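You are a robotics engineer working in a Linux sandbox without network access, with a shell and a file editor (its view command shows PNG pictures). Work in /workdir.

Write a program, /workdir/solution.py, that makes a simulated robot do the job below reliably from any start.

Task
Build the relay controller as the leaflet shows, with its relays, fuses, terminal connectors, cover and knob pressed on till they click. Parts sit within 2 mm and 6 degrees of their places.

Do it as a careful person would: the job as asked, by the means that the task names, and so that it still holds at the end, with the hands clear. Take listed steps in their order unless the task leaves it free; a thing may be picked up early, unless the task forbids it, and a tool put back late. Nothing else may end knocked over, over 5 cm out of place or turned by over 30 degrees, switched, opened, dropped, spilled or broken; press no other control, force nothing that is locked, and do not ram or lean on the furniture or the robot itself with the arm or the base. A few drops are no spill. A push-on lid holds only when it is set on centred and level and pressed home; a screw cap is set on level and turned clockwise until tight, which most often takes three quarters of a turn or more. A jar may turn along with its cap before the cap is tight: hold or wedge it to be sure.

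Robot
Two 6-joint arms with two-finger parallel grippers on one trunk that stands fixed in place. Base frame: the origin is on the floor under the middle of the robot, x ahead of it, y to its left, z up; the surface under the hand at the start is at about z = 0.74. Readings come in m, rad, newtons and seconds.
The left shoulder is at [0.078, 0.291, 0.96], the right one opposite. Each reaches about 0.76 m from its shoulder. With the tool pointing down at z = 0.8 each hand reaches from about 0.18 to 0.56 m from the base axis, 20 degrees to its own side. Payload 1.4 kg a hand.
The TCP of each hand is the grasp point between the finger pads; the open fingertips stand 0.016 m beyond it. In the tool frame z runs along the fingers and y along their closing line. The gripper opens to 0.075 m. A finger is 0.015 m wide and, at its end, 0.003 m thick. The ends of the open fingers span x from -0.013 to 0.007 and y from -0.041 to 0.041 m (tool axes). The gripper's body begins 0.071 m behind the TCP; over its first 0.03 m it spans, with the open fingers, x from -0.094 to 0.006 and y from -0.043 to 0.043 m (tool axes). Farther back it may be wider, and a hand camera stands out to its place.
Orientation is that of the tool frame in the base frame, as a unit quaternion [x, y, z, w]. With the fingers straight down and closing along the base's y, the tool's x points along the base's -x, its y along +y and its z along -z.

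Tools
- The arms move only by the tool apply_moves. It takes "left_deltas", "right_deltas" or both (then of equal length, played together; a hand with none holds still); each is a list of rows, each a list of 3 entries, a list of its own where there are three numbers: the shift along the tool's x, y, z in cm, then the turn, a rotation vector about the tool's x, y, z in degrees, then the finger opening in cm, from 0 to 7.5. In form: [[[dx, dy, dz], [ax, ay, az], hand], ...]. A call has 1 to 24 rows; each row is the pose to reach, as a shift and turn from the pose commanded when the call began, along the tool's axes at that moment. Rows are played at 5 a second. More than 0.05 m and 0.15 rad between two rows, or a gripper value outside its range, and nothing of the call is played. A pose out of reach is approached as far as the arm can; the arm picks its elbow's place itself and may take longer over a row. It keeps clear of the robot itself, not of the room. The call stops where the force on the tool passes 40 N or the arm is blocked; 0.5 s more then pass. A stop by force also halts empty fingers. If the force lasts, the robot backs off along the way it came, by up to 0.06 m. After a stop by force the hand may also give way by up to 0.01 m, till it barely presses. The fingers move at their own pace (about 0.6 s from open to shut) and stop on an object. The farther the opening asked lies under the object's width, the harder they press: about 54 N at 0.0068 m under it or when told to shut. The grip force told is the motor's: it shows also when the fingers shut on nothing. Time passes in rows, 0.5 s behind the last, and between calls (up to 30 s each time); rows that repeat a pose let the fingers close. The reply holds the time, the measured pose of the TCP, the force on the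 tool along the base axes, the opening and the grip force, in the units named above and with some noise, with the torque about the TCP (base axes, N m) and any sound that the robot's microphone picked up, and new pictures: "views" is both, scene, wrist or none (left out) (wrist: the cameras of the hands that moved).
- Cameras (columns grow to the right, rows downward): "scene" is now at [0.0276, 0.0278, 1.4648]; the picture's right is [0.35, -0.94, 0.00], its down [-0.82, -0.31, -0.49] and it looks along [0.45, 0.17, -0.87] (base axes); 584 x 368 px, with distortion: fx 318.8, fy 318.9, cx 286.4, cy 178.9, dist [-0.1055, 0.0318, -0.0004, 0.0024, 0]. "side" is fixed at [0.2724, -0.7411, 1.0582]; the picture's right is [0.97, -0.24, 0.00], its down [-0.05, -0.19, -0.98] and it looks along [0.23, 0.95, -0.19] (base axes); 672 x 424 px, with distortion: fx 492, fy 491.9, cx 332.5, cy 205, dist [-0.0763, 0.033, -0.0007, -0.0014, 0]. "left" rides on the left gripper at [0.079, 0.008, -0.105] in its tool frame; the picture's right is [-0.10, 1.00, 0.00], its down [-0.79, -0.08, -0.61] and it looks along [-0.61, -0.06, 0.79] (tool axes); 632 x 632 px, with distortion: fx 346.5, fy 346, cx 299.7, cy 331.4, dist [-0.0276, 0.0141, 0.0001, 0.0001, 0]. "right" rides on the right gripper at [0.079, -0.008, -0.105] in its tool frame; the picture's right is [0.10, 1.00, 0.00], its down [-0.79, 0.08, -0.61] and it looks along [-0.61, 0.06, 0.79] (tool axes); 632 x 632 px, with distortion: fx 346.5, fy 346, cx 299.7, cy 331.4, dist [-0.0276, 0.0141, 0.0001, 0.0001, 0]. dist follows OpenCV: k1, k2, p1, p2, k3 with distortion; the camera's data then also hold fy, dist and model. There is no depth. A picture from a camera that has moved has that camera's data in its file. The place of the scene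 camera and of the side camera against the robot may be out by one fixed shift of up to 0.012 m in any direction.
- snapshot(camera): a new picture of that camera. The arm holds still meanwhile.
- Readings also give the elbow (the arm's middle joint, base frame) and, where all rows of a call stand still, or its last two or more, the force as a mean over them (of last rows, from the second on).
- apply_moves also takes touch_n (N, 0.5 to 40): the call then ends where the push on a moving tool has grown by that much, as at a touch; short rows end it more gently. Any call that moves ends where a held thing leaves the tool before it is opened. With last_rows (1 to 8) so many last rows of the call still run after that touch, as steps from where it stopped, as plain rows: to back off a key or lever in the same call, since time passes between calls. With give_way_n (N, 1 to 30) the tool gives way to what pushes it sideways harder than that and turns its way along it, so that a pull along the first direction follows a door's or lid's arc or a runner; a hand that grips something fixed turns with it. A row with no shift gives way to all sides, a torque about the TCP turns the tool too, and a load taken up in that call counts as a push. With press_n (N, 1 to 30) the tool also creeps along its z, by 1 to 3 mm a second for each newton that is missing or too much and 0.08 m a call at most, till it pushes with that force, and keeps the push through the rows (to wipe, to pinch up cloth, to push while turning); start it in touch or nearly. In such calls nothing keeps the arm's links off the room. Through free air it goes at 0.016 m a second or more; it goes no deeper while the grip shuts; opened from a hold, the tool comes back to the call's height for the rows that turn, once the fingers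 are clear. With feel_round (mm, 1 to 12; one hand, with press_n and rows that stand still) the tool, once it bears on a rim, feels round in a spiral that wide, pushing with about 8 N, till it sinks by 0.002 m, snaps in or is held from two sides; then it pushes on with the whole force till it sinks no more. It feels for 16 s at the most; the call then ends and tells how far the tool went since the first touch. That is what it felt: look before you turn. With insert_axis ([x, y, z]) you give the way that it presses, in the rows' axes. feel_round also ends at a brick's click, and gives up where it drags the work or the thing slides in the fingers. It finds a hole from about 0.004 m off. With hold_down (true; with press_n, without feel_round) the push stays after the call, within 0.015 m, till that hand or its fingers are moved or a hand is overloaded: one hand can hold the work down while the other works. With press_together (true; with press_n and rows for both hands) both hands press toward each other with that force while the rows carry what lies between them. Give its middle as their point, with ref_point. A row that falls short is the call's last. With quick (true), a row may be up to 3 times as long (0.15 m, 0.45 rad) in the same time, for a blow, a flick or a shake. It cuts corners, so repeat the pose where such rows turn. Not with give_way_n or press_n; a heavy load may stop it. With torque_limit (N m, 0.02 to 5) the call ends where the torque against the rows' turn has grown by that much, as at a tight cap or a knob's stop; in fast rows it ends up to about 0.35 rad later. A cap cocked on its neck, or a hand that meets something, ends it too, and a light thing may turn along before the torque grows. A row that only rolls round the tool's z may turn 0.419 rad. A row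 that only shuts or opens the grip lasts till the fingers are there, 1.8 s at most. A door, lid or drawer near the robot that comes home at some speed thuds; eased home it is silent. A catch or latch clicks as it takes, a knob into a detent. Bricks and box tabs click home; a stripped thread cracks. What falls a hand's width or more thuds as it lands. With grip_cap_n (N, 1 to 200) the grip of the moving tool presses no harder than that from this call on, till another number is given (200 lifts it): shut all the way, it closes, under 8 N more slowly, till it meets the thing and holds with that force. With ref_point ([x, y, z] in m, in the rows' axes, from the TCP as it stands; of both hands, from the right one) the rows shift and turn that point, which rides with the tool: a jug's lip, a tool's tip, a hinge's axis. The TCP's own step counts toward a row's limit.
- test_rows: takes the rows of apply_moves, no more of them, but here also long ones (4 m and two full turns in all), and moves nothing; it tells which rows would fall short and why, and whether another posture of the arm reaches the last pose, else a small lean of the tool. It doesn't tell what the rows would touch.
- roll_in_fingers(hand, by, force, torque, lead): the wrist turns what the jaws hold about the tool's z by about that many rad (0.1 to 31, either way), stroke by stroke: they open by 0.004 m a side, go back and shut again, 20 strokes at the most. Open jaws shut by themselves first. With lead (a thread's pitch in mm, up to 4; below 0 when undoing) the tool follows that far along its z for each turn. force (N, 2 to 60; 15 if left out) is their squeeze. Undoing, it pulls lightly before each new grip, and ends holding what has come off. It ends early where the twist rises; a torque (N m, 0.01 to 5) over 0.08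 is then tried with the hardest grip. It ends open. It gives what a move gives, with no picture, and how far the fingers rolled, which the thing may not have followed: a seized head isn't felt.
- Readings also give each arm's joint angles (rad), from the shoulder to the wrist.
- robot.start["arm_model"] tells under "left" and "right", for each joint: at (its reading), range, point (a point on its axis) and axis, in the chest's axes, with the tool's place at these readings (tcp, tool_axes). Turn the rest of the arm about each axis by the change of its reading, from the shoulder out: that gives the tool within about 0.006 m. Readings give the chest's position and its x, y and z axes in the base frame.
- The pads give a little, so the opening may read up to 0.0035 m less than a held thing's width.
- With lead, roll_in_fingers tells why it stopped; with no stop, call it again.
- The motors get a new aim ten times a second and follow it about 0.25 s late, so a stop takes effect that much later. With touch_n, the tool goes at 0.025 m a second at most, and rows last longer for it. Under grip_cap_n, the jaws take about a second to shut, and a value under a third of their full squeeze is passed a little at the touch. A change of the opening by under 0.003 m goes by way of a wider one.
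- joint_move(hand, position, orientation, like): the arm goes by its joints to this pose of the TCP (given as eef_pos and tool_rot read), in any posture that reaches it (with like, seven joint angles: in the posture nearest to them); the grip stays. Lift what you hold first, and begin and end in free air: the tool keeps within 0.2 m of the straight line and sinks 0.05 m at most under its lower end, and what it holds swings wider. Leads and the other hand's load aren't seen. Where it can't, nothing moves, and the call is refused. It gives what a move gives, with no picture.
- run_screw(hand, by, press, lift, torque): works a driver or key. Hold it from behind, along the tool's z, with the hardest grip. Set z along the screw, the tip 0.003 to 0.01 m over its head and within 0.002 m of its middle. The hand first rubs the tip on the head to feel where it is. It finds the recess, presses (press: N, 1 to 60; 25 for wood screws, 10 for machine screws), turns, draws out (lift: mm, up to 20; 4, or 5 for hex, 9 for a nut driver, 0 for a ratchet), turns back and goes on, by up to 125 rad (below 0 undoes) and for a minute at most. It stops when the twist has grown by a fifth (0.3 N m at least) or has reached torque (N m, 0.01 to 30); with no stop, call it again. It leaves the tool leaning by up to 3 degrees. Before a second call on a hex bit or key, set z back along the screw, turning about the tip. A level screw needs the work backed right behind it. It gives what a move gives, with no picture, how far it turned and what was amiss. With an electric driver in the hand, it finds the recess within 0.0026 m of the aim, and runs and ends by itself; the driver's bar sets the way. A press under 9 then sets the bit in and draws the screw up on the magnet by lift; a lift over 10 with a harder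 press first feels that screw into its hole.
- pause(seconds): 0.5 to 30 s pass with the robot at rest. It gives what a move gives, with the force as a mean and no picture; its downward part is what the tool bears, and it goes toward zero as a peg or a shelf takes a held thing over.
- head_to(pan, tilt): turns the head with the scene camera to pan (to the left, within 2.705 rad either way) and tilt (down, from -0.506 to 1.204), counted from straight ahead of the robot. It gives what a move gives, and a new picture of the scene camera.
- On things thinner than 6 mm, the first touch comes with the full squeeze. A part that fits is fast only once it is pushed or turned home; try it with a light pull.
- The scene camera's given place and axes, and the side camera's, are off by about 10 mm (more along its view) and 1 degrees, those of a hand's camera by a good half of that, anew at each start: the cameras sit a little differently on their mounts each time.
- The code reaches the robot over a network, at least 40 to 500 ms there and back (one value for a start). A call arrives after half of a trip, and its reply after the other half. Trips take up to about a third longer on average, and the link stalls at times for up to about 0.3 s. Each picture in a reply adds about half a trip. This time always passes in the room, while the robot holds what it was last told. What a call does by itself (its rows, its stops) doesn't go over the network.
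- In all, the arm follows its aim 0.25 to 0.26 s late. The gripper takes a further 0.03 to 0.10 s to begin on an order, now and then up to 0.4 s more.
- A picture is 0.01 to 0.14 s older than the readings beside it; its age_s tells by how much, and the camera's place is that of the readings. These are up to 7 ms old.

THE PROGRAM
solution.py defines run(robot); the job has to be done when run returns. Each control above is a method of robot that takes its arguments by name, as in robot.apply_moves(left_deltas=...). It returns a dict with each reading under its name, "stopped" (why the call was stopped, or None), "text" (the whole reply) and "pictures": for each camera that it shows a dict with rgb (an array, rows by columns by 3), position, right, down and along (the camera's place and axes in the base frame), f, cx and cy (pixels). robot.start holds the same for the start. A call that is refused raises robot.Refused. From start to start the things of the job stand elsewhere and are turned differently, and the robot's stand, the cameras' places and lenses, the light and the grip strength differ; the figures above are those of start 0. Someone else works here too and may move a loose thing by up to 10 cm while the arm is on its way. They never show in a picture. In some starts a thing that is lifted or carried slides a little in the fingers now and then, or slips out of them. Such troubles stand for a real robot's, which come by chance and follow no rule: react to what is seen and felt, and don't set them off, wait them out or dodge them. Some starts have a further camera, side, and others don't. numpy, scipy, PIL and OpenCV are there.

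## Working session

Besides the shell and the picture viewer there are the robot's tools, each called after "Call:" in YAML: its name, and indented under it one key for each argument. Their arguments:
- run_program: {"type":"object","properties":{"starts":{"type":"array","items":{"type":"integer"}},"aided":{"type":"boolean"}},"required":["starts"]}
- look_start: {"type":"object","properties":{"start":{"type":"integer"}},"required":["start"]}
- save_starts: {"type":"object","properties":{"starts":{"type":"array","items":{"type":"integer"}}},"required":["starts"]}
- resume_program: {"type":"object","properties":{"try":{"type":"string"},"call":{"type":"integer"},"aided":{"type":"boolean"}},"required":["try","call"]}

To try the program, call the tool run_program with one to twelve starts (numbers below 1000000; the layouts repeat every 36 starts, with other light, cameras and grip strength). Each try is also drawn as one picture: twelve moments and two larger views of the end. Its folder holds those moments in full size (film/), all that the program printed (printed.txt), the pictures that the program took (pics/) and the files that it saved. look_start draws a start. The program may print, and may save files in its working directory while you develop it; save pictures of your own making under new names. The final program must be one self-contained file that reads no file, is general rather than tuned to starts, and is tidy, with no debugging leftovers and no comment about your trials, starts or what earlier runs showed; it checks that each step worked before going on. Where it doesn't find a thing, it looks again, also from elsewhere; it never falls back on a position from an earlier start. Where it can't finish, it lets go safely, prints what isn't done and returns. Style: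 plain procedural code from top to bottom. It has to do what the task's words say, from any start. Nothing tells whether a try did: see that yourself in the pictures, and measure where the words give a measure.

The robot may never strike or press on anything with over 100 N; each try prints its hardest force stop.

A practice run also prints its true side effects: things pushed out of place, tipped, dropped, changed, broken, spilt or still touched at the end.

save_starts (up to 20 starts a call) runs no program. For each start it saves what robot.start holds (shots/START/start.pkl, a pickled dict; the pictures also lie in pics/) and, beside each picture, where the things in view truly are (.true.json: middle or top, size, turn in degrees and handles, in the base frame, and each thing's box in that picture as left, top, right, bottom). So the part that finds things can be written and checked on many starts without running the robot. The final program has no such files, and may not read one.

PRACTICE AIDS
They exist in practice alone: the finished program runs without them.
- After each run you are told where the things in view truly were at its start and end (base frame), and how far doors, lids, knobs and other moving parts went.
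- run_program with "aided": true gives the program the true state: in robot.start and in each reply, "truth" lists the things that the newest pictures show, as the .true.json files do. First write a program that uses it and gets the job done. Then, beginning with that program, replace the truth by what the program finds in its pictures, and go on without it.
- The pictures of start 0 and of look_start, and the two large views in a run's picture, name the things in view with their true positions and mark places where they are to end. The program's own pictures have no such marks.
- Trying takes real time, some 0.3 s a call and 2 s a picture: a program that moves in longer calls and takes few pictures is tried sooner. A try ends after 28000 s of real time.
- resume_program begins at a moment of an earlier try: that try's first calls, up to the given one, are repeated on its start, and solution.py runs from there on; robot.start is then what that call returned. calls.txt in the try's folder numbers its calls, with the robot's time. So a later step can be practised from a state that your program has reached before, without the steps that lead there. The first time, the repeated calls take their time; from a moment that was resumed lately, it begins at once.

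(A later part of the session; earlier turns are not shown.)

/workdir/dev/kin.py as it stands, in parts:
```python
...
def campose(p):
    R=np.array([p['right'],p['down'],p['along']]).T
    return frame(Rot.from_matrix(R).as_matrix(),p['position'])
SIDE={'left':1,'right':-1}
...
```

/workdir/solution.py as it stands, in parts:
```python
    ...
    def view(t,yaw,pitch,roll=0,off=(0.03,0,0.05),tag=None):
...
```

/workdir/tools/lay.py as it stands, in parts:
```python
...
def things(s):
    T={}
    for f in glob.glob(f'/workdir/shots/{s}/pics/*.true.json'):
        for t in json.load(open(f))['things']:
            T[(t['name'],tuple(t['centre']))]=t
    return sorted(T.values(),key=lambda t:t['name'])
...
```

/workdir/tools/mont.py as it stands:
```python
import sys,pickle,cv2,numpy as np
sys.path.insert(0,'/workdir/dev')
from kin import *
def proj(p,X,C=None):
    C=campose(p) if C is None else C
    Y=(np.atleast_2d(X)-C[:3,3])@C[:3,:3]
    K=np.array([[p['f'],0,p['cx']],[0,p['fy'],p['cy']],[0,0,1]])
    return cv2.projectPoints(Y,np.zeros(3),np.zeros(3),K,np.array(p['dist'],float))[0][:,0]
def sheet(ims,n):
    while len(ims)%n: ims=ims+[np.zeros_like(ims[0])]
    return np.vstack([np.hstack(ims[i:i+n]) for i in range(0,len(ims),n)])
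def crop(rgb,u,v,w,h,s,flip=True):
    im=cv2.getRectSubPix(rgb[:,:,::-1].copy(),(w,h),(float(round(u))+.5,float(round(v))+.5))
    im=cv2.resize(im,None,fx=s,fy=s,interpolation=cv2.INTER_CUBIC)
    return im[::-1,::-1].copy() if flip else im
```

View /workdir/v.png

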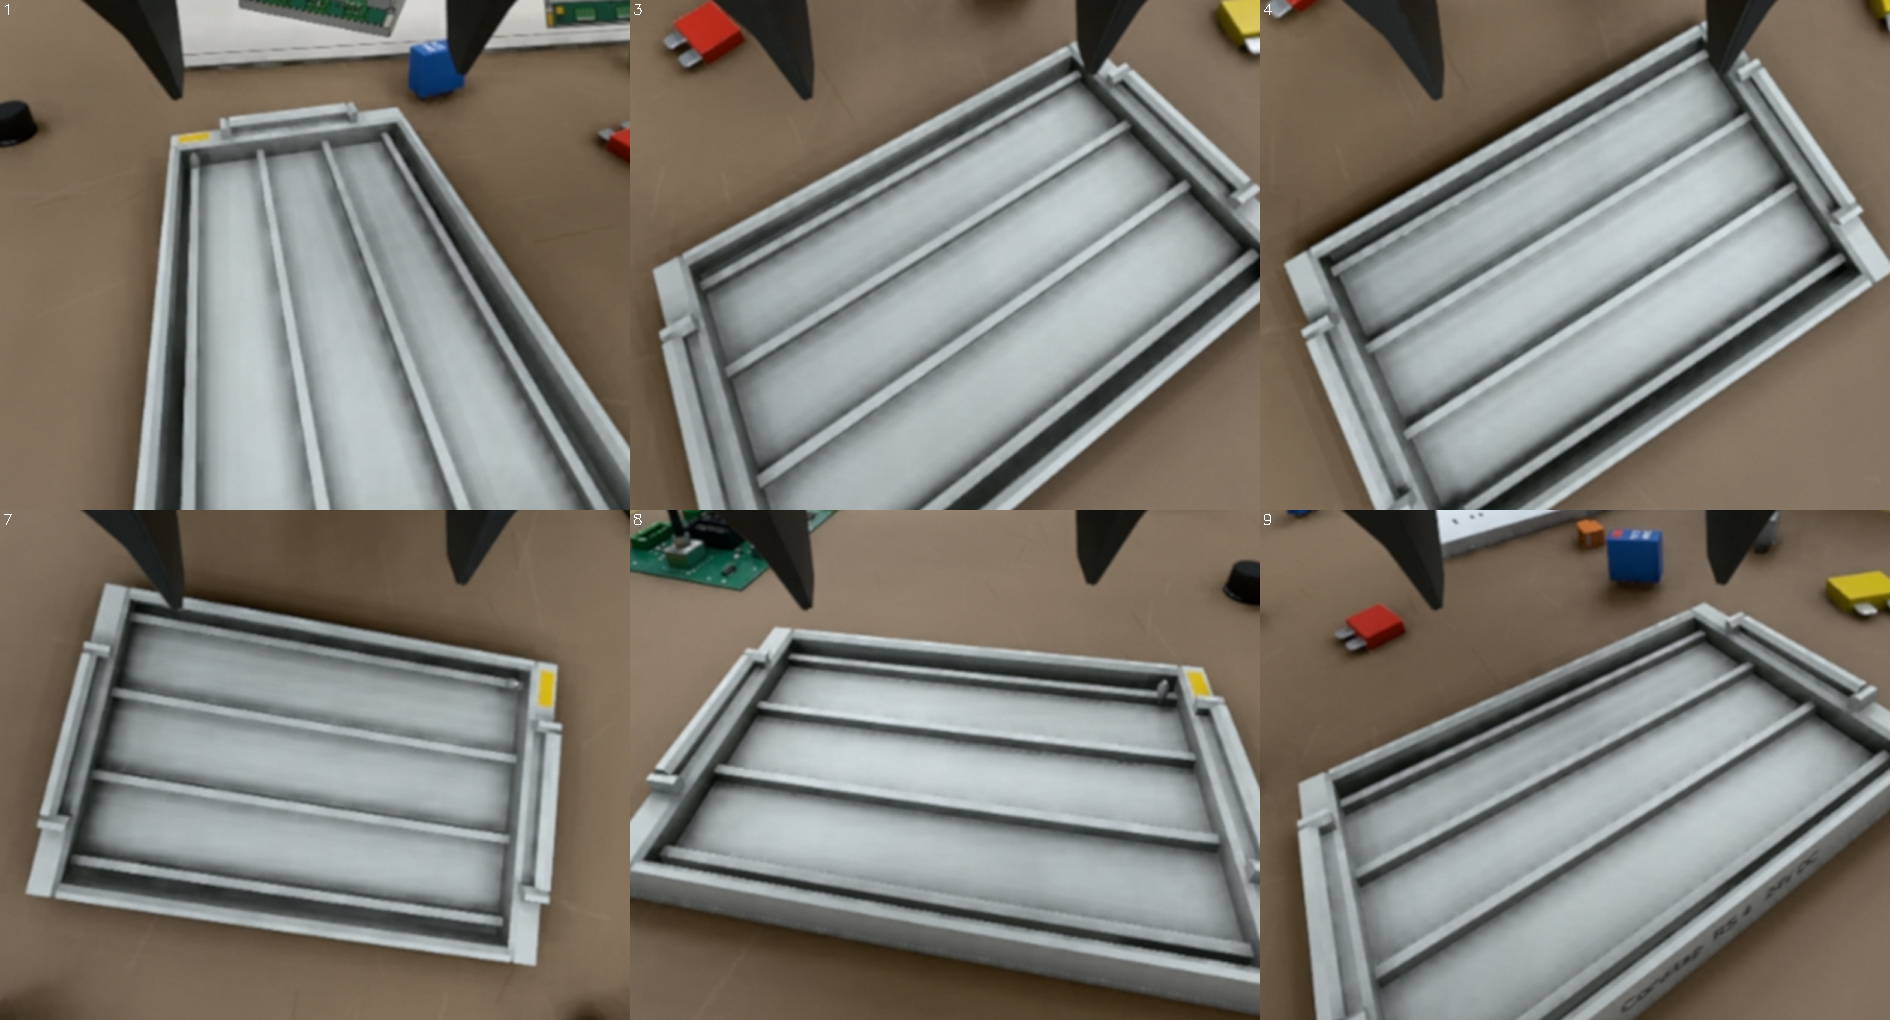

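View /workdir/v2.png

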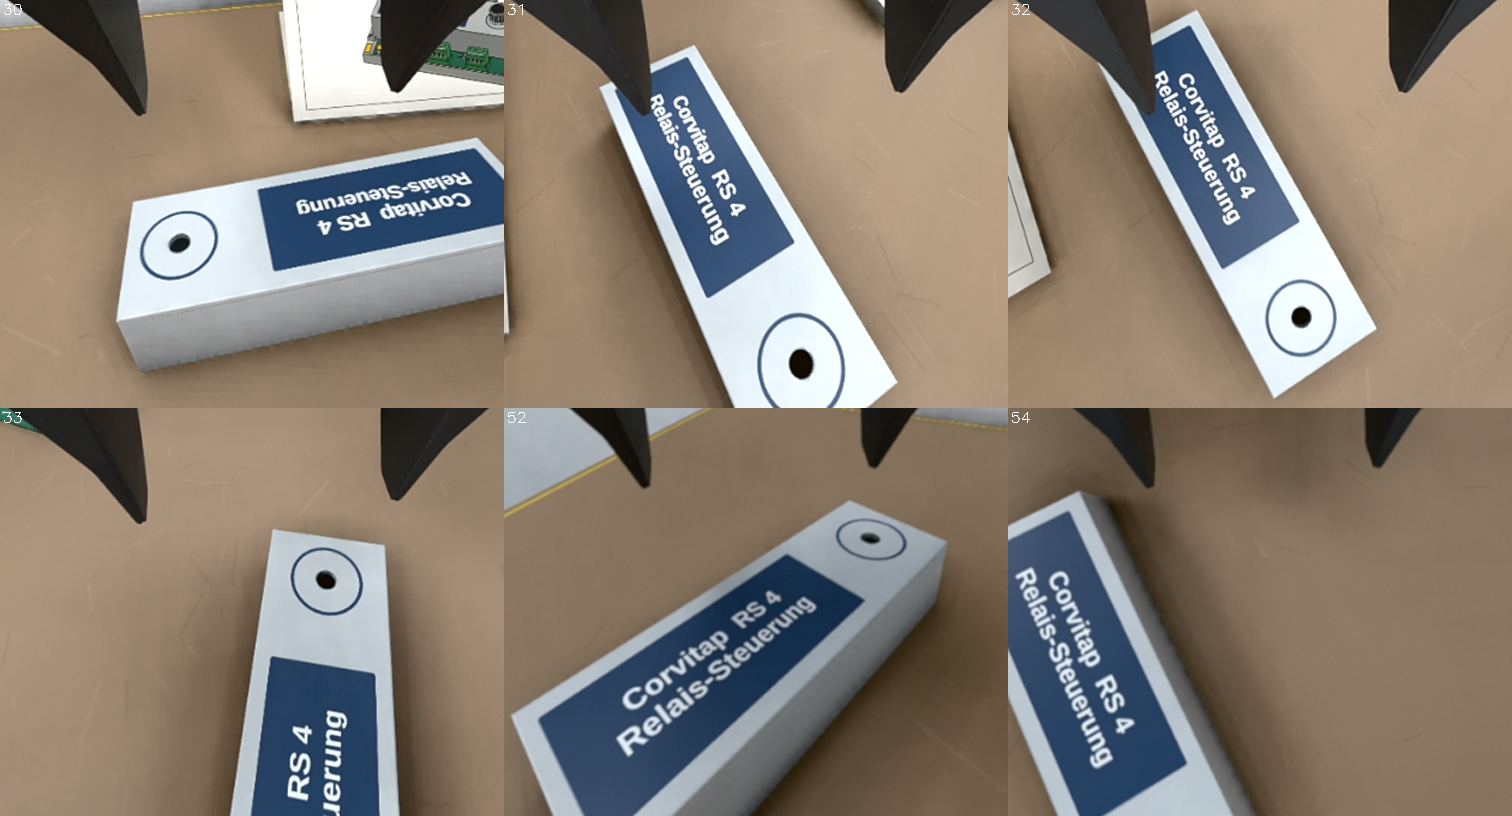

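```bash
cd /workdir; cat > dev/vis.py <<'E'
import numpy as np, cv2
from scipy.spatial import ConvexHull
from scipy.spatial.transform import Rotation
inv=np.linalg.inv
def rot(axis, degrees): return Rotation.from_euler(axis, degrees, degrees=True).as_matrix()
def frame(R=np.eye(3), p=(0,0,0)):
    T=np.eye(4);T[:3,:3]=R;T[:3,3]=p;return T
def shift(x,y,z): return frame(p=(x,y,z))
def carry(T,X): return np.asarray(X,float)@T[:3,:3].T+T[:3,3]
def twist(v): return frame(Rotation.from_rotvec(v[3:]).as_matrix(),v[:3])
def untwist(T): return np.r_[T[:3,3],Rotation.from_matrix(T[:3,:3]).as_rotvec()]
def unit(v): return v/(np.linalg.norm(v,axis=-1,keepdims=True)+1e-12)
TABLE=np.array([150.,125,102])
def block(x0,x1,y0,y1,z0,z1,colour,sharp=True):
    return np.array([(x,y,z) for x in (x0,x1) for y in (y0,y1) for z in (z0,z1)],float),colour,sharp
def drum(x,y,r0,r1,z0,z1,colour,sharp=True,n=20):
    a=np.arange(n)*2*np.pi/n
    return np.array([(x+r*np.cos(t),y+r*np.sin(t),z) for r,z in ((r0,z0),(r1,z1)) for t in a]),colour,sharp
def body(solids,pitch=2.0,counts=None):
    planes,starts,P,D,owner,cn=[],[],[],[],[],[]
    for i,(V,colour,sharp) in enumerate(solids):
        eq=ConvexHull(V).equations
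        on=np.abs(V@eq[:,:3].T+eq[:,3])<1e-6
        _,first=np.unique(on,axis=1,return_index=True)
        eq,on=eq[first],on[:,first].astype(int)
        starts.append(sum(map(len,planes)));planes.append(eq)
        for a,b in zip(*np.nonzero(np.triu(on@on.T>=2,1)*sharp)):
            L=np.linalg.norm(V[b]-V[a]);n=int(L/pitch+0.4) if counts is None else counts[len(cn)]
            cn.append(n)
            for t in (np.arange(n)+.5)/max(n,1):
                P.append(V[a]+(V[b]-V[a])*t);D.append((V[b]-V[a])/L);owner.append(i)
    return dict(planes=np.vstack(planes),starts=np.array(starts),colours=np.array([s[1] for s in solids],float),P=np.array(P),D=np.array(D),owner=np.array(owner),counts=cn,solids=solids,corners=np.vstack([s[0] for s in solids]))
def project(view,X):
    x,y=X[...,0]/X[...,2],X[...,1]/X[...,2]
    k1,k2,p1,p2,k3=view['dist'];r=x*x+y*y;g=1+r*(k1+r*(k2+r*k3))
    return np.stack([(x*g+2*p1*x*y+p2*(r+2*x*x))*view['f']+view['cx'],(y*g+p1*(r+2*y*y)+2*p2*x*y)*view['fy']+view['cy']],-1)
def rays(view,uv):
    uv=np.asarray(uv,float);X=np.zeros(uv.shape[:-1]+(3,));X[...,2]=1
    for _ in range(6): X[...,:2]+=(uv-project(view,X))/view['f']
    return X
def cast(bodies,dirs):
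    """depth, colour, normal, body index of the first surface along each ray; poses are in the camera frame"""
    n=len(dirs);depth=np.full(n,1e6);colour=np.tile(TABLE,(n,1));normal=np.zeros((n,3));who=np.full(n,-1);part=np.full(n,-1)
    for k,(B,T) in enumerate(bodies):
        N=(B['planes'][:,:3]@T[:3,:3].T);off=B['planes'][:,3]-N@T[:3,3]
        ends=np.r_[B['starts'][1:],len(N)]
        for i,(a,b) in enumerate(zip(B['starts'],ends)):
            V=carry(T,B['solids'][i][0])
            if V[:,2].max()<1: continue
            idx=np.arange(n)
            if V[:,2].min()>1:
                V=V[:,:2]/V[:,2:];lo,hi=V.min(0),V.max(0)
                idx=np.nonzero((dirs[:,0]>lo[0])&(dirs[:,0]<hi[0])&(dirs[:,1]>lo[1])&(dirs[:,1]<hi[1]))[0]
            if not len(idx): continue
            den=dirs[idx]@N[a:b].T;t=-off[a:b]/(den+1e-12)
            enter=np.where(den<0,t,-1e9);face=enter.argmax(1);t0=enter.max(1)
            hit=(t0<np.where(den>=0,t,1e9).min(1))&(t0>0)&(t0<depth[idx])
            j=idx[hit];depth[j]=t0[hit];colour[j]=B['colours'][i];normal[j]=N[a:b][face[hit]];who[j]=k;part[j]=i
    return depth,colour,normal,who,part
def shaded(colour,normal,who,up):
    return colour*np.where(who<0,1,0.65+0.35*np.maximum(normal@up,-.3))[:,None]
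def sample(img,uv):
    uv=np.asarray(uv,np.float32);s=uv.shape[:-1]
    flat=uv.reshape(-1,2);pad=-len(flat)%512
    flat=np.vstack([flat,np.zeros((pad,2),np.float32)]).reshape(-1,512,2)
    out=cv2.remap(img,flat,None,cv2.INTER_LINEAR,borderMode=cv2.BORDER_REPLICATE)
    return out.reshape((-1,)+img.shape[2:])[:int(np.prod(s))].reshape(s+img.shape[2:])
def make_view(pic):
    v={k:pic[k] for k in('f','fy','cx','cy','dist')}
    rgb=pic['rgb'].astype(np.float32);s=rgb[::4,::4].reshape(-1,3)+1
    rg,gb=np.log(s[:,0]/s[:,1]),np.log(s[:,1]/s[:,2])
    m=(rg>0.08)&(rg<0.36)&(gb>0.02)&(gb<0.42)&(s[:,0]>50)
    v['img']=rgb*(TABLE/np.median(s[m],0)).astype(np.float32) if m.sum()>200 else rgb
    v['rgb']=pic['rgb']
    v['read']=frame(Rotation.from_matrix(np.array([pic['right'],pic['down'],pic['along']]).T).as_matrix(),np.array(pic['position'])*1000)
    return v
def visible_edges(view,B,T,others,up,side=0.8):
    X=carry(T,B['P']);idx=np.nonzero(X[:,2]>20)[0];X=X[idx]
    uv=project(view,X);h,w=view['img'].shape[:2]
    ok=(uv[:,0]>6)&(uv[:,0]<w-7)&(uv[:,1]>6)&(uv[:,1]<h-7)&(np.abs(X[:,:2]).max(1)<1.4*X[:,2])
    idx,X,uv=idx[ok],X[ok],uv[ok]
    t=project(view,X+B['D'][idx]@T[:3,:3].T*0.1)-uv
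    span=np.linalg.norm(t,axis=1)*10*X[:,2]/view['f']
    t=unit(t);nrm=np.c_[-t[:,1],t[:,0]];n=len(X)
    bodies=[(B,T)]+list(others)
    d,c,nn,who,part=cast(bodies,np.vstack([X/X[:,2:],rays(view,uv+side*nrm),rays(view,uv-side*nrm)]))
    c=shaded(c,nn,who,up)
    seen=(d[:n]>X[:,2]-0.15)&(span>0.3)&((who[n:2*n]==0)|(who[2*n:]==0))
    step=c[n:2*n]-c[2*n:]
    seen&=np.linalg.norm(step,axis=1)>12
    return idx[seen],uv[seen],nrm[seen],step[seen],np.minimum(span[seen],1)
def find_edges(view,uv,nrm,step,reach):
    s=np.arange(-reach-1,reach+1.01,0.5);tan=np.c_[nrm[:,1],-nrm[:,0]]
    prof=sum(sample(view['img'],uv[:,None]+s[None,:,None]*nrm[:,None]+k*tan[:,None]) for k in(-1.2,0,1.2))/3
    grad=prof[:,3:]-prof[:,:-3];s=(s[3:]+s[:-3])/2
    e=unit(step-0.6*step.mean(1,keepdims=True))
    g=np.einsum('nsc,nc->ns',grad,e)
    peak=np.zeros(g.shape,bool);peak[:,1:-1]=(g[:,1:-1]>=g[:,2:])&(g[:,1:-1]>g[:,:-2])
    want=np.einsum('nc,nc->n',step,e)*0.45
    score=np.where(peak,np.minimum(g,1.0*want[:,None]+0.2*g),0)*np.exp(-0.5*(s/(0.8*reach))**2)
    j=score.argmax(1).clip(1,len(s)-2);i=np.arange(len(j))
    a,b,c=g[i,j-1],g[i,j],g[i,j+1]
    at=s[j]+0.5*np.clip(0.5*(a-c)/np.minimum(a-2*b+c,-1e-6),-1,1)
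    weight=np.where(peak[i,j]&(b>np.maximum(2.5,0.2*want)),np.minimum(b/15,1),0)
    return uv+at[:,None]*nrm,weight
def jacobian(view,T,P,nrm):
    X=carry(T,P);z=X[:,2]
    g=np.c_[nrm,-(nrm*X[:,:2]).sum(1)/z]*view['f']/z[:,None]@T[:3,:3]
    return np.c_[g,np.cross(P,g)]
def fit(view,B,T,others=(),up=None,reaches=(8,4,2.5,2),prior=None,sigma=(30,30,30,15,15,15)):
    prior=T if prior is None else prior
    info=np.diag(1/np.r_[sigma[:3],np.radians(sigma[3:])]**2)
    up=-inv(view['read'])[:3,2]*-1 if up is None else up
    res=dict(T=T,found=0,n=0)
    for reach in reaches:
        idx,uv,nrm,step,span=visible_edges(view,B,T,others,up)
        if len(idx)<6: return res
        at,w0=find_edges(view,uv,nrm,step,reach);P=B['P'][idx]
        for scale in np.geomspace(reach,max(0.5,reach/5),6):
            r=((at-project(view,carry(T,P)))*nrm).sum(1)
            w=w0*span/(1+(r/scale)**2)**2
            J=jacobian(view,T,P,nrm);H=(J.T*w)@J+info
            T=T@twist(np.linalg.solve(H,(J.T*w)@r-info@untwist(inv(prior)@T)))
    good=(w0>0)&(np.abs(r)<1)
    return dict(T=T,found=good.mean(),n=int(good.sum()),idx=idx,at=at,nrm=nrm,w=w,w0=w0,r=r,H=H,rms=np.sqrt((w*r*r).sum()/(w.sum()+1e-9)))
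def draw(view,B,T,res=None,s=3,others=(),pad=12):
    uv=project(view,carry(T,B['corners']));h,w=view['rgb'].shape[:2]
    lo=np.clip(uv.min(0)-pad,0,[w-20,h-20]).astype(int);hi=np.clip(uv.max(0)+pad,lo+20,[w,h]).astype(int)
    im=cv2.resize(view['rgb'][lo[1]:hi[1],lo[0]:hi[0],::-1],None,fx=s,fy=s,interpolation=cv2.INTER_CUBIC)
    idx,uv,nrm,step,span=visible_edges(view,B,T,others,inv(view['read'])[:3,2])
    good=dict(zip(res['idx'],(res['w0']>0)&(abs(res['r'])<1))) if res and 'idx' in res else {}
    for i,p in zip(idx,uv):
        cv2.circle(im,tuple((((p-lo+.5)*s-.5)*8).astype(int)),9,(0,255,255) if good.get(i,True) else (255,0,255),-1,cv2.LINE_AA,3)
    return im
def rectify(view,T,z,x0,x1,y0,y1,s):
    x,y=np.meshgrid(np.arange(x0*s,x1*s)/s,np.arange(y1*s,y0*s,-1)/s)
    uv=project(view,carry(T,np.stack([x,y,x*0+z],-1))).astype(np.float32)
    return cv2.remap(view['rgb'][:,:,::-1].copy(),uv,None,cv2.INTER_CUBIC)
def grid(im,x0,x1,y0,y1,s,step=10):
    for x in range(int(np.ceil(x0/step))*step,int(x1),step):
        for y in range(int(np.ceil(y0/step))*step,int(y1),step):
            cv2.drawMarker(im,(int((x-x0)*s),int((y1-y)*s)),(255,0,255),cv2.MARKER_CROSS,5)
        cv2.putText(im,str(x),(int((x-x0)*s)-8,12),0,.4,(255,255,0))
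    for y in range(int(np.ceil(y0/step))*step,int(y1),step): cv2.putText(im,str(y),(0,int((y1-y)*s)+4),0,.4,(255,255,0))
    return im
E
cat > tools/b1.py <<'E'
import sys,pickle; sys.path[:0]=['/workdir/tools','/workdir/dev']
from vis import *
from lay import things
PCB=(35,110,80)
B=body([block(-80,80,-50,50,-1.6,0,PCB)])
out=[]
for run,s in(('006_start7',7),('005_start24',24)):
    L=pickle.load(open(f'/workdir/runs/{run}/log.pkl','rb'));t=[t for t in things(s) if 'board' in t['name']][0]
    W=frame(rot('z',t['yaw']),[t['centre'][0]*1000,t['centre'][1]*1000,741.6])
    for i,e in enumerate(L):
        if 'board' not in e['tag'][0]: continue
        v=make_view(e['pic']);T=inv(v['read'])@W
        r=fit(v,B,T,reaches=(35,25,15,8,4,2))
        d=untwist(inv(v['read'])@W@inv(r['T']))
        print(run,i,np.round(e['tag'][1:]),round(r['found'],2),round(r['rms'],2),np.round(d[:3],1),np.round(np.degrees(d[3:]),1))
        out.append((v,r['T'],W,e))
pickle.dump(out,open('/workdir/bviews.pkl','wb'))
E
python3 tools/b1.py
```

```text
006_start7 10 [35.  0.  0.] 0.49 0.22 [  8.8 -37.4  -4.2] [-9.2 -2.1 -2.2]
006_start7 11 [35. 25.  0.] 0.8 0.2 [  8.7 -10.   -0.8] [-2.8 -2.2 -0.4]
006_start7 12 [-20. -10.   0.] 0.71 0.21 [  7.2 -16.9   1. ] [-3.7 -0.8  0.4]
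006_start7 13 [-75.   0.   0.] 0.63 0.12 [ -6.5 -12.4 -45.4] [-1.9  2.1  2.8]
006_start7 14 [-75. -25.   0.] 0.5 0.28 [18.7 18.4 19.5] [ 6.2 -5.4  1.5]
006_start7 15 [ 90. -10.   0.] 0.68 0.27 [  5.  -13.2  -4.9] [-3.2 -2.2 -0.9]
006_start7 16 [145.   0.   0.] 0.5 0.22 [-17.4 -14.8 -13.1] [-2.3  1.3  2. ]
006_start7 17 [145. -25.   0.] 0.73 0.18 [ 2.8  4.7 -2.1] [ 1.8 -3.4 -0.1]
006_start7 18 [ 35. -25.   0.] 0.59 0.16 [ 11.  -13.7   2.6] [-3.7 -2.4 -0.4]
005_start24 9 [39.  0.  0.] 0.39 0.26 [ 21.1 -62.4  -2.6] [-14.3  -2.6  -2.8]
005_start24 10 [39. 25.  0.] 0.7 0.26 [-6.2 15.8  7.5] [4.4 0.7 5.4]
005_start24 11 [-16. -10.   0.] 0.58 0.22 [-8.8  0.4 10.2] [0.5 2.7 3.6]
005_start24 12 [-71.   0.   0.] 0.75 0.11 [11.1  8.7 13.2] [ 2.5 -3.1  1.1]
005_start24 13 [-71. -25.   0.] 0.35 0.34 [-117.8  -28.1   50.6] [-3.7 29.7  8.3]
005_start24 14 [ 94. -10.   0.] 0.47 0.23 [93.8 28.9 50. ] [ 10.8 -20.5  -5.2]
005_start24 15 [149.   0.   0.] 0.58 0.19 [ 90.7  74.5 119.3] [ 31.2 -17.7 -11. ]
005_start24 16 [149. -25.   0.] 0.46 0.24 [94.5 33.7 60.5] [ 12.4 -18.1  -7.2]
```

```bash
cd /workdir; python3 - <<'E'
import sys,pickle; sys.path[:0]=['/workdir/tools','/workdir/dev']
from vis import *
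from mont import sheet
ims=[]
for v,T,W,e in pickle.load(open('bviews.pkl','rb')):
    im=v['rgb'][:420,:,::-1].copy()
    for TT,c in((T,(0,255,255)),(inv(v['read'])@W,(255,0,255))):
        cv2.polylines(im,[project(v,carry(TT,[(-80,-50,0),(80,-50,0),(80,50,0),(-80,50,0)])).astype(int)],True,c,1)
    ims.append(cv2.resize(im,None,fx=.55,fy=.55,interpolation=cv2.INTER_AREA))
cv2.imwrite('v.png',sheet(ims,5))
E
```

```text
(no output)
```

View /workdir/v.png

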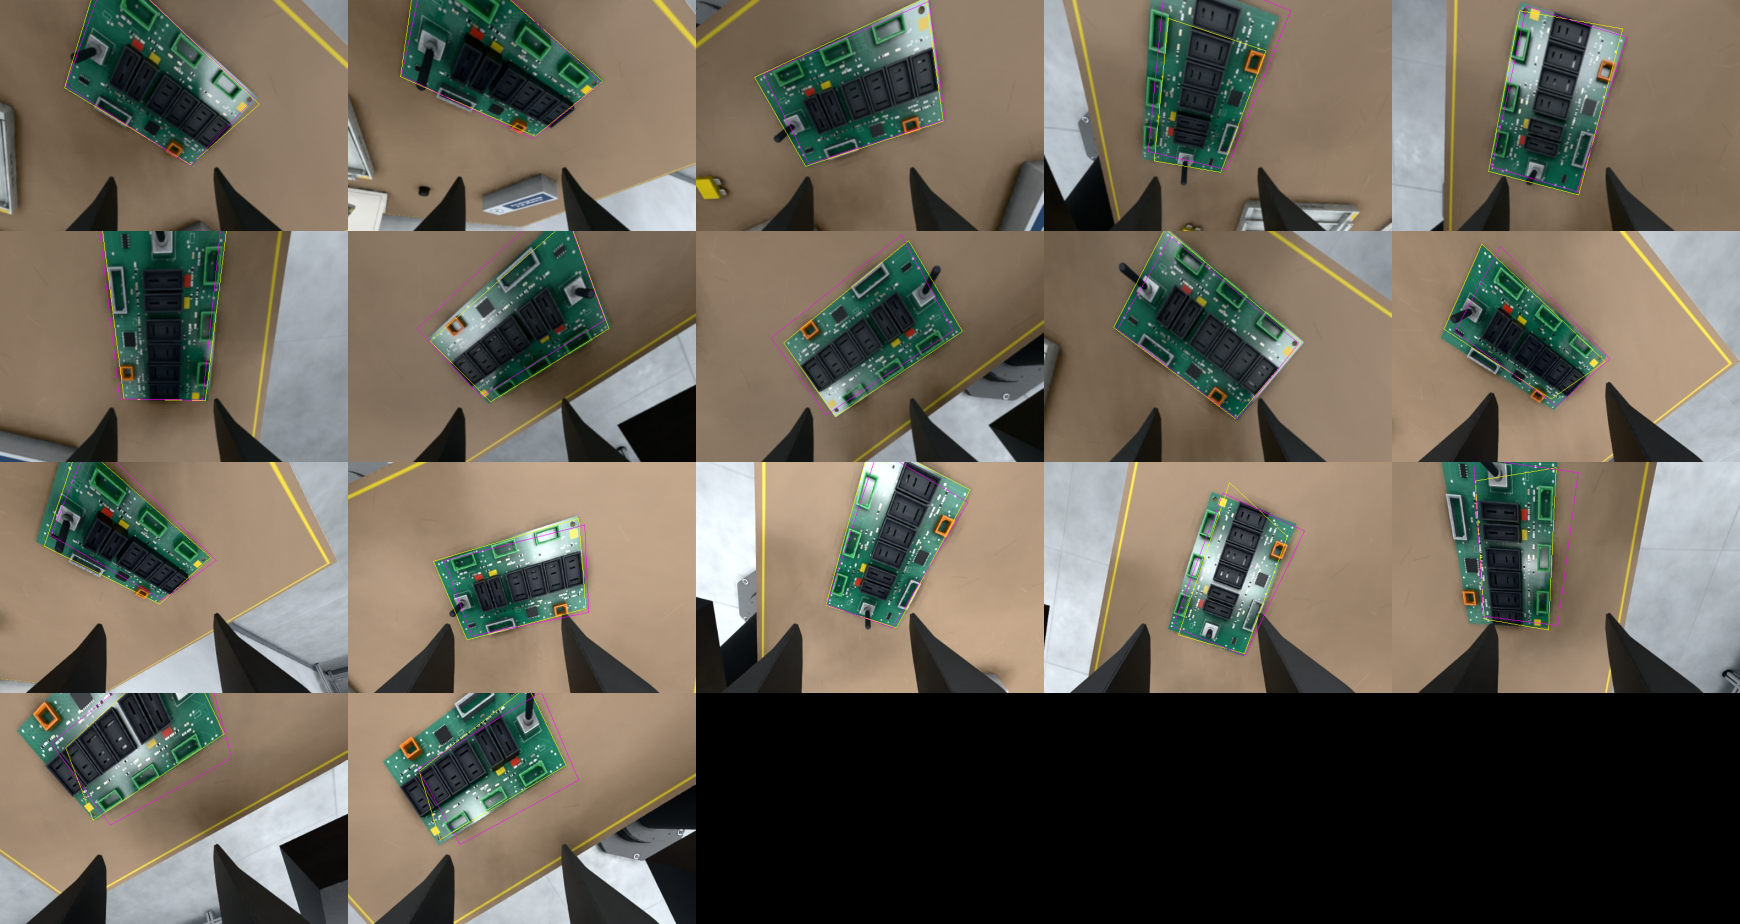

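```bash
cd /workdir; python3 - <<'E'
import sys,pickle; sys.path[:0]=['/workdir/tools','/workdir/dev']
from vis import *
V=pickle.load(open('bviews.pkl','rb'))
ims=[]
for i in (2,7):
    v,T,W,e=V[i];print(np.round(inv(T)[:3,3],1))
    ims.append(grid(rectify(v,T,0,-85,85,-55,55,6),-85,85,-55,55,6))
cv2.imwrite('v.png',np.vstack(ims))
E
```

```text
[-21.9 -23.  200.3]
[-10.2 -38.7 211.5]
```

View /workdir/v.png

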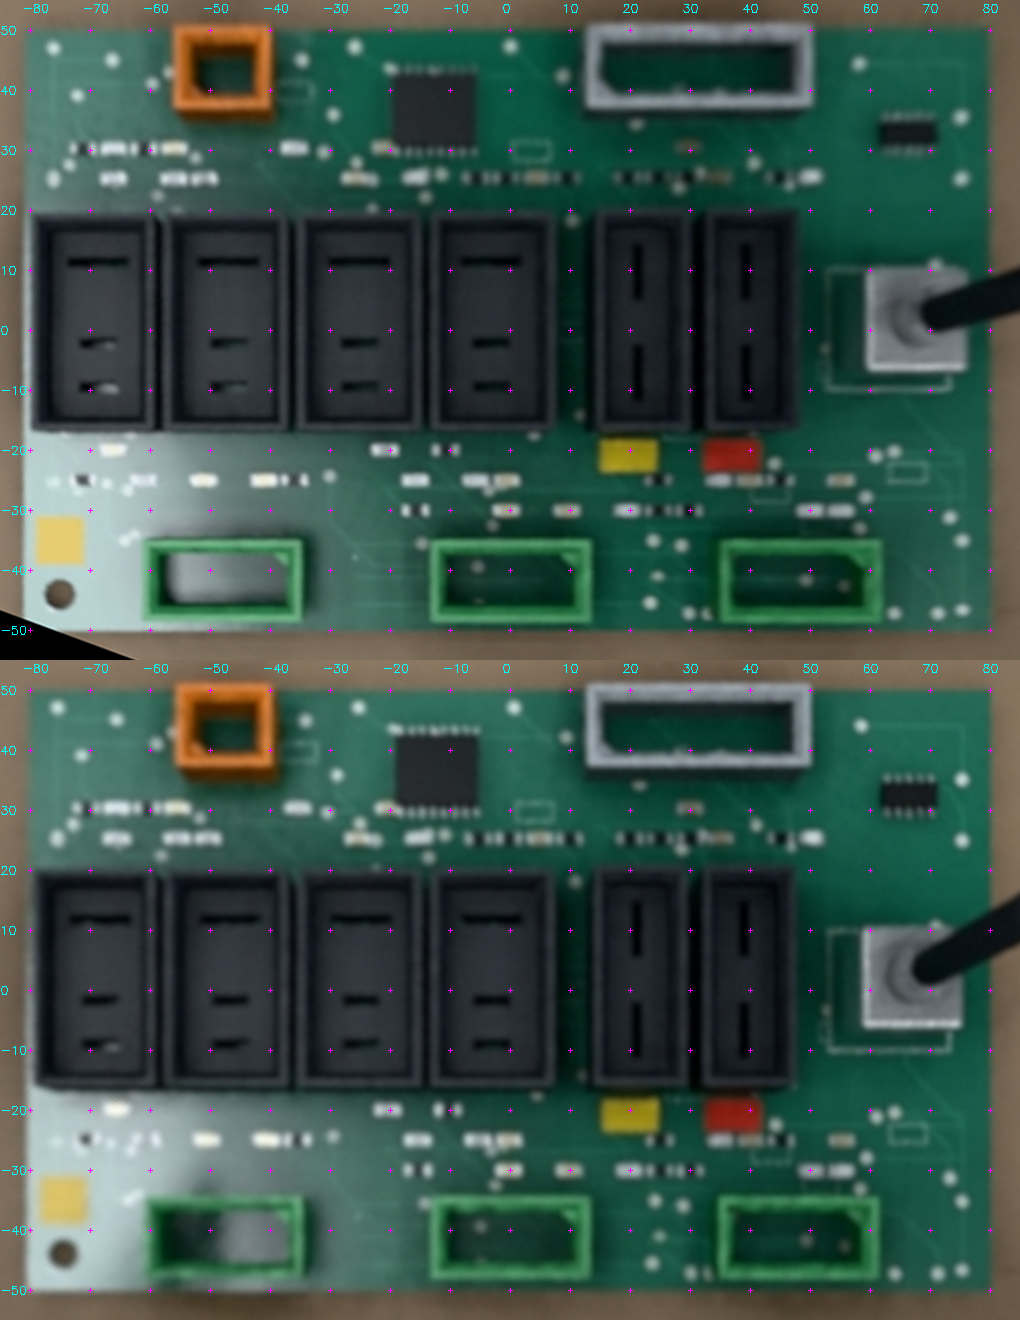

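```bash
cd /workdir; cat >> dev/vis.py <<'E'
def tint(rgb):
    L=np.log(np.maximum(rgb,0)+12.0)
    return np.stack([L[...,0]-L[...,1],(L[...,0]+L[...,1])/2-L[...,2],0.45*L.mean(-1)],-1).astype(np.float32)
def slide(view,B,T,others=(),span=50,step=3):
    up=inv(view['read'])[:3,2]
    uv=project(view,carry(T,B['corners']));h,w=view['img'].shape[:2]
    lo=np.maximum(uv.min(0)-10,0);hi=np.minimum(uv.max(0)+10,[w,h])
    g=max(2,np.sqrt(np.prod(hi-lo)/2500))
    uv=np.stack(np.meshgrid(np.arange(lo[0],hi[0],g),np.arange(lo[1],hi[1],g)),-1).reshape(-1,2)
    d,c,n,who,_=cast([(B,T)]+list(others),rays(view,uv))
    want=tint(shaded(c,n,who,up))
    F=cv2.GaussianBlur(tint(view['img']),(0,0),step/2)
    s=np.arange(-span,span+1,step);S=np.stack(np.meshgrid(s,s),-1).reshape(-1,2)
    got=sample(F,uv[None]+S[:,None])
    cost=np.minimum(((got-want)**2).sum(-1),0.15).mean(1)
    m=uv.mean(0);a,b=unit(rays(view,np.array([m,m+S[cost.argmin()]])))
    return frame(Rotation.from_rotvec(np.cross(a,b)).as_matrix())@T
def refine_model(make,p,data,free,rounds=3,reaches=(3,2),pitch=2.0,verbose=True,sig=1.0):
    """data: list of [view,T,others]; fits the shape parameters p and every pose"""
    p=dict(p);p0=dict(p)
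    for it in range(rounds):
        B=body(make(p),pitch);dP=[]
        for k in free:
            q=dict(p);q[k]+=0.01;dP.append((body(make(q),pitch,B['counts'])['P']-B['P'])/0.01)
        H=np.eye(len(free))/sig**2;g=np.array([p0[k]-p[k] for k in free])/sig**2;st=[]
        for d in data:
            r=fit(d[0],B,d[1],d[2],reaches=reaches);d[1]=r['T'];st.append((round(r['found'],2),round(r['rms'],2)))
            J=jacobian(d[0],d[1],B['P'][r['idx']],r['nrm'])
            K=np.stack([(J[:,:3]*x[r['idx']]).sum(1) for x in dP],1);w=r['w']*4
            Hi=inv((J.T*w)@J+np.eye(6)*1e-3);JK=(J.T*w)@K
            H+=(K.T*w)@K-JK.T@Hi@JK;g+=(K.T*w)@r['r']-JK.T@Hi@((J.T*w)@r['r'])
        dx=np.linalg.solve(H,g)
        for k,x in zip(free,dx): p[k]+=x
    if verbose: print(st);print(', '.join(f'{k}={p[k]:.2f}±{s:.2f}' for k,s in zip(free,np.sqrt(np.diag(inv(H))))))
    return p
E
cat > dev/mod0.py <<'E'
from vis import *
PCB=(35,115,85);BLACK=(55,58,66);SLOT=(8,8,10);GREEN=(75,175,100);ORANGE=(235,130,45);GREY=(175,180,188);YELLOW=(225,195,50);RED=(205,45,35)
def well(x,y,a,b,wall,z0,z1,c):
    return [block(x-a,x-a+wall,y-b,y+b,z0,z1,c),block(x+a-wall,x+a,y-b,y+b,z0,z1,c),block(x-a+wall,x+a-wall,y-b,y-b+wall,z0,z1,c),block(x-a+wall,x+a-wall,y+b-wall,y+b,z0,z1,c)]
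def patch(x,y,a,b,z,c): return block(x-a,x+a,y-b,y+b,z,z+0.05,c)
bp=dict(rx=-66.4,rp=20.7,ra=9.65,rb=16.9,rh=12,rw=1.5,rf=8,s1=-9.6,s2=-2.5,s3=10,sa=2.9,sb=4.8,sw=.6,fx=19.7,fp=17,fa=7.3,fb=17,fh=12,ff=8,fs=8,fl=4.4,gx=-46.6,gp=46,gy=-41,ga=12.7,gb=6.6,gh=9,gw=2.2,ox=-47,oy=41,oa=7.7,yx=29,ya=18,ex=63,ea=8,eh=10,sr=3,sh=54.4,mx=-75,my=-35,ma=3.8,py=-21,pa=4.8,pb=2.7,hx=-75,hy=-44,cx=-12.5,cy=36.5,ca=6.8,ch=1.5)
def board(p):
    globals().update({'_'+k:v for k,v in p.items()})
    S=[block(-80,80,-50,50,-1.6,0,PCB)]
    for i in range(4):
        x=_rx+i*_rp;S+=well(x,0,_ra,_rb,_rw,0,_rh,BLACK)+[block(x-_ra+_rw,x+_ra-_rw,-_rb+_rw,_rb-_rw,0,_rf,BLACK,False)]
        S+=[patch(x,_s1,_sa,_sw,_rf,SLOT),patch(x,_s2,_sa,_sw,_rf,SLOT),patch(x,_s3,_sb,_sw,_rf,SLOT)]
    for i,c in enumerate((YELLOW,RED)):
        x=_fx+i*_fp;S+=well(x,0,_fa,_fb,_rw,0,_fh,BLACK)+[block(x-_fa+_rw,x+_fa-_rw,-_fb+_rw,_fb-_rw,0,_ff,BLACK,False)]
        S+=[patch(x,-_fs,_sw,_fl,_ff,SLOT),patch(x,_fs,_sw,_fl,_ff,SLOT),patch(x,_py,_pa,_pb,0,c)]
    for i in range(3): S+=well(_gx+i*_gp,_gy,_ga,_gb,_gw,0,_gh,GREEN)
    S+=well(_ox,_oy,_oa,_gb,_gw,0,_gh,ORANGE)+well(_yx,_oy,_ya,_gb,_gw,0,_gh,GREY)
    S+=[block(_ex-_ea,_ex+_ea,-_ea,_ea,0,_eh,(170,170,172)),drum(_ex,0,_sr,_sr,_eh,_sh,(25,28,32),n=12),patch(_mx,_my,_ma,_ma,0,YELLOW),block(_cx-_ca,_cx+_ca,_cy-_ca,_cy+_ca,0,_ch,(45,45,48))]
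    return S
E
cat > tools/b2.py <<'E'
import sys,pickle; sys.path[:0]=['/workdir/tools','/workdir/dev']
from mod0 import *
V=pickle.load(open('/workdir/bviews.pkl','rb'))
B=body(board(bp));data=[]
for v,T,W,e in V:
    T=slide(v,B,inv(v['read'])@W,span=60)
    r=fit(v,B,T,reaches=(10,6,4,3,2));data.append([v,r['T'],()])
    d=untwist(inv(v['read'])@W@inv(r['T']))
    print(np.round(e['tag'][1:]),round(r['found'],2),round(r['rms'],2),np.round(d[:3],1),np.round(np.degrees(d[3:]),1))
p=refine_model(board,bp,data,[k for k in bp if k[0]!='h'],rounds=5)
pickle.dump((p,data),open('/workdir/bfit.pkl','wb'))
B=body(board(p),1.5)
cv2.imwrite('/workdir/v.png',draw(data[8][0],B,data[8][1],fit(data[8][0],B,data[8][1],reaches=(2,)),4))
E
time python3 tools/b2.py
```

```text
[35.  0.  0.] 0.63 0.3 [ 9.7 -6.7  2.1] [-1.5 -2.5 -0.2]
[35. 25.  0.] 0.59 0.34 [ 8.1 -5.5 -0.7] [-1.9 -2.1  0. ]
[-20. -10.   0.] 0.69 0.29 [  6.5 -17.4   1.1] [-3.8 -0.7  0.5]
[-75.   0.   0.] 0.72 0.28 [ -1.8 -14.6  -3.3] [-2.3  2.   2.7]
[-75. -25.   0.] 0.62 0.31 [ -1.2 -17.3   0.9] [-3.7  0.9  1. ]
[ 90. -10.   0.] 0.62 0.32 [8.3 0.9 3.3] [ 0.2 -3.4 -0.8]
[145.   0.   0.] 0.68 0.33 [-2.7  5.  -1.6] [ 3.  -1.6  0.1]
[145. -25.   0.] 0.72 0.28 [ 1.4  4.5 -2.6] [ 1.7 -3.1  0.1]
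[ 35. -25.   0.] 0.67 0.29 [12.9 -9.6  6.9] [-2.4 -3.1 -0.5]
[39.  0.  0.] 0.73 0.28 [ 0.9  6.2 14.1] [2.5 0.6 4.3]
[39. 25.  0.] 0.67 0.33 [ 1.6  5.1 10.9] [2.1 0.5 3.9]
[-16. -10.   0.] 0.74 0.26 [ 8.3 10.  13.3] [ 2.7 -1.1  3. ]
[-71.   0.   0.] 0.78 0.28 [13.   7.3 12.3] [ 2.1 -3.5  1. ]
[-71. -25.   0.] 0.66 0.3 [14.   7.1  5.9] [ 1.8 -2.2  2.3]
[ 94. -10.   0.] 0.72 0.29 [ 1.7 -3.4 15.5] [-0.3  1.7  4.7]
[149.   0.   0.] 0.2 0.4 [-17.   19.2  -0.4] [1.8 8.  5.6]
[149. -25.   0.] 0.68 0.32 [  8.7 -10.1  19. ] [-2.9  1.6  3.8]
[(np.float64(0.78), np.float64(0.2)), (np.float64(0.79), np.float64(0.23)), (np.float64(0.76), np.float64(0.21)), (np.float64(0.81), np.float64(0.2)), (np.float64(0.71), np.float64(0.21)), (np.float64(0.72), np.float64(0.22)), (np.float64(0.79), np.float64(0.21)), (np.float64(0.77), np.float64(0.2)), (np.float64(0.71), np.float64(0.21)), (np.float64(0.84), np.float64(0.19)), (np.float64(0.86), np.float64(0.2)), (np.float64(0.78), np.float64(0.18)), (np.float64(0.81), np.float64(0.18)), (np.float64(0.72), np.float64(0.18)), (np.float64(0.85), np.float64(0.19)), (np.float64(0.24), np.float64(0.37)), (np.float64(0.82), np.float64(0.18))]
rx=-66.12±0.02, rp=21.04±0.01, ra=9.81±0.01, rb=17.17±0.01, rh=10.65±0.03, rw=1.26±0.01, rf=6.84±0.03, s1=-9.99±0.01, s2=-2.97±0.01, s3=10.07±0.01, sa=2.93±0.01, sb=4.93±0.02, sw=0.80±0.00, fx=20.09±0.02, fp=17.02±0.01, fa=7.30±0.01, fb=17.17±0.01, fh=12.51±0.04, ff=8.80±0.05, fs=8.04±0.02, fl=4.45±0.02, gx=-46.03±0.03, gp=46.08±0.01, gy=-41.03±0.01, ga=12.78±0.01, gb=6.64±0.01, gh=7.66±0.03, gw=2.40±0.01, ox=-46.13±0.02, oy=41.09±0.01, oa=7.77±0.02, yx=30.06±0.02, ya=17.93±0.02, ex=63.22±0.02, ea=7.89±0.01, eh=10.70±0.06, sr=2.90±0.01, sh=53.40±0.08, mx=-74.09±0.03, my=-35.06±0.02, ma=4.10±0.02, py=-20.85±0.02, pa=4.69±0.02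, pb=2.59±0.01, cx=-12.00±0.03, cy=37.27±0.04, ca=7.02±0.02, ch=0.43±0.10
real	0m15.575s
user	0m18.952s
sys	0m0.741s
```

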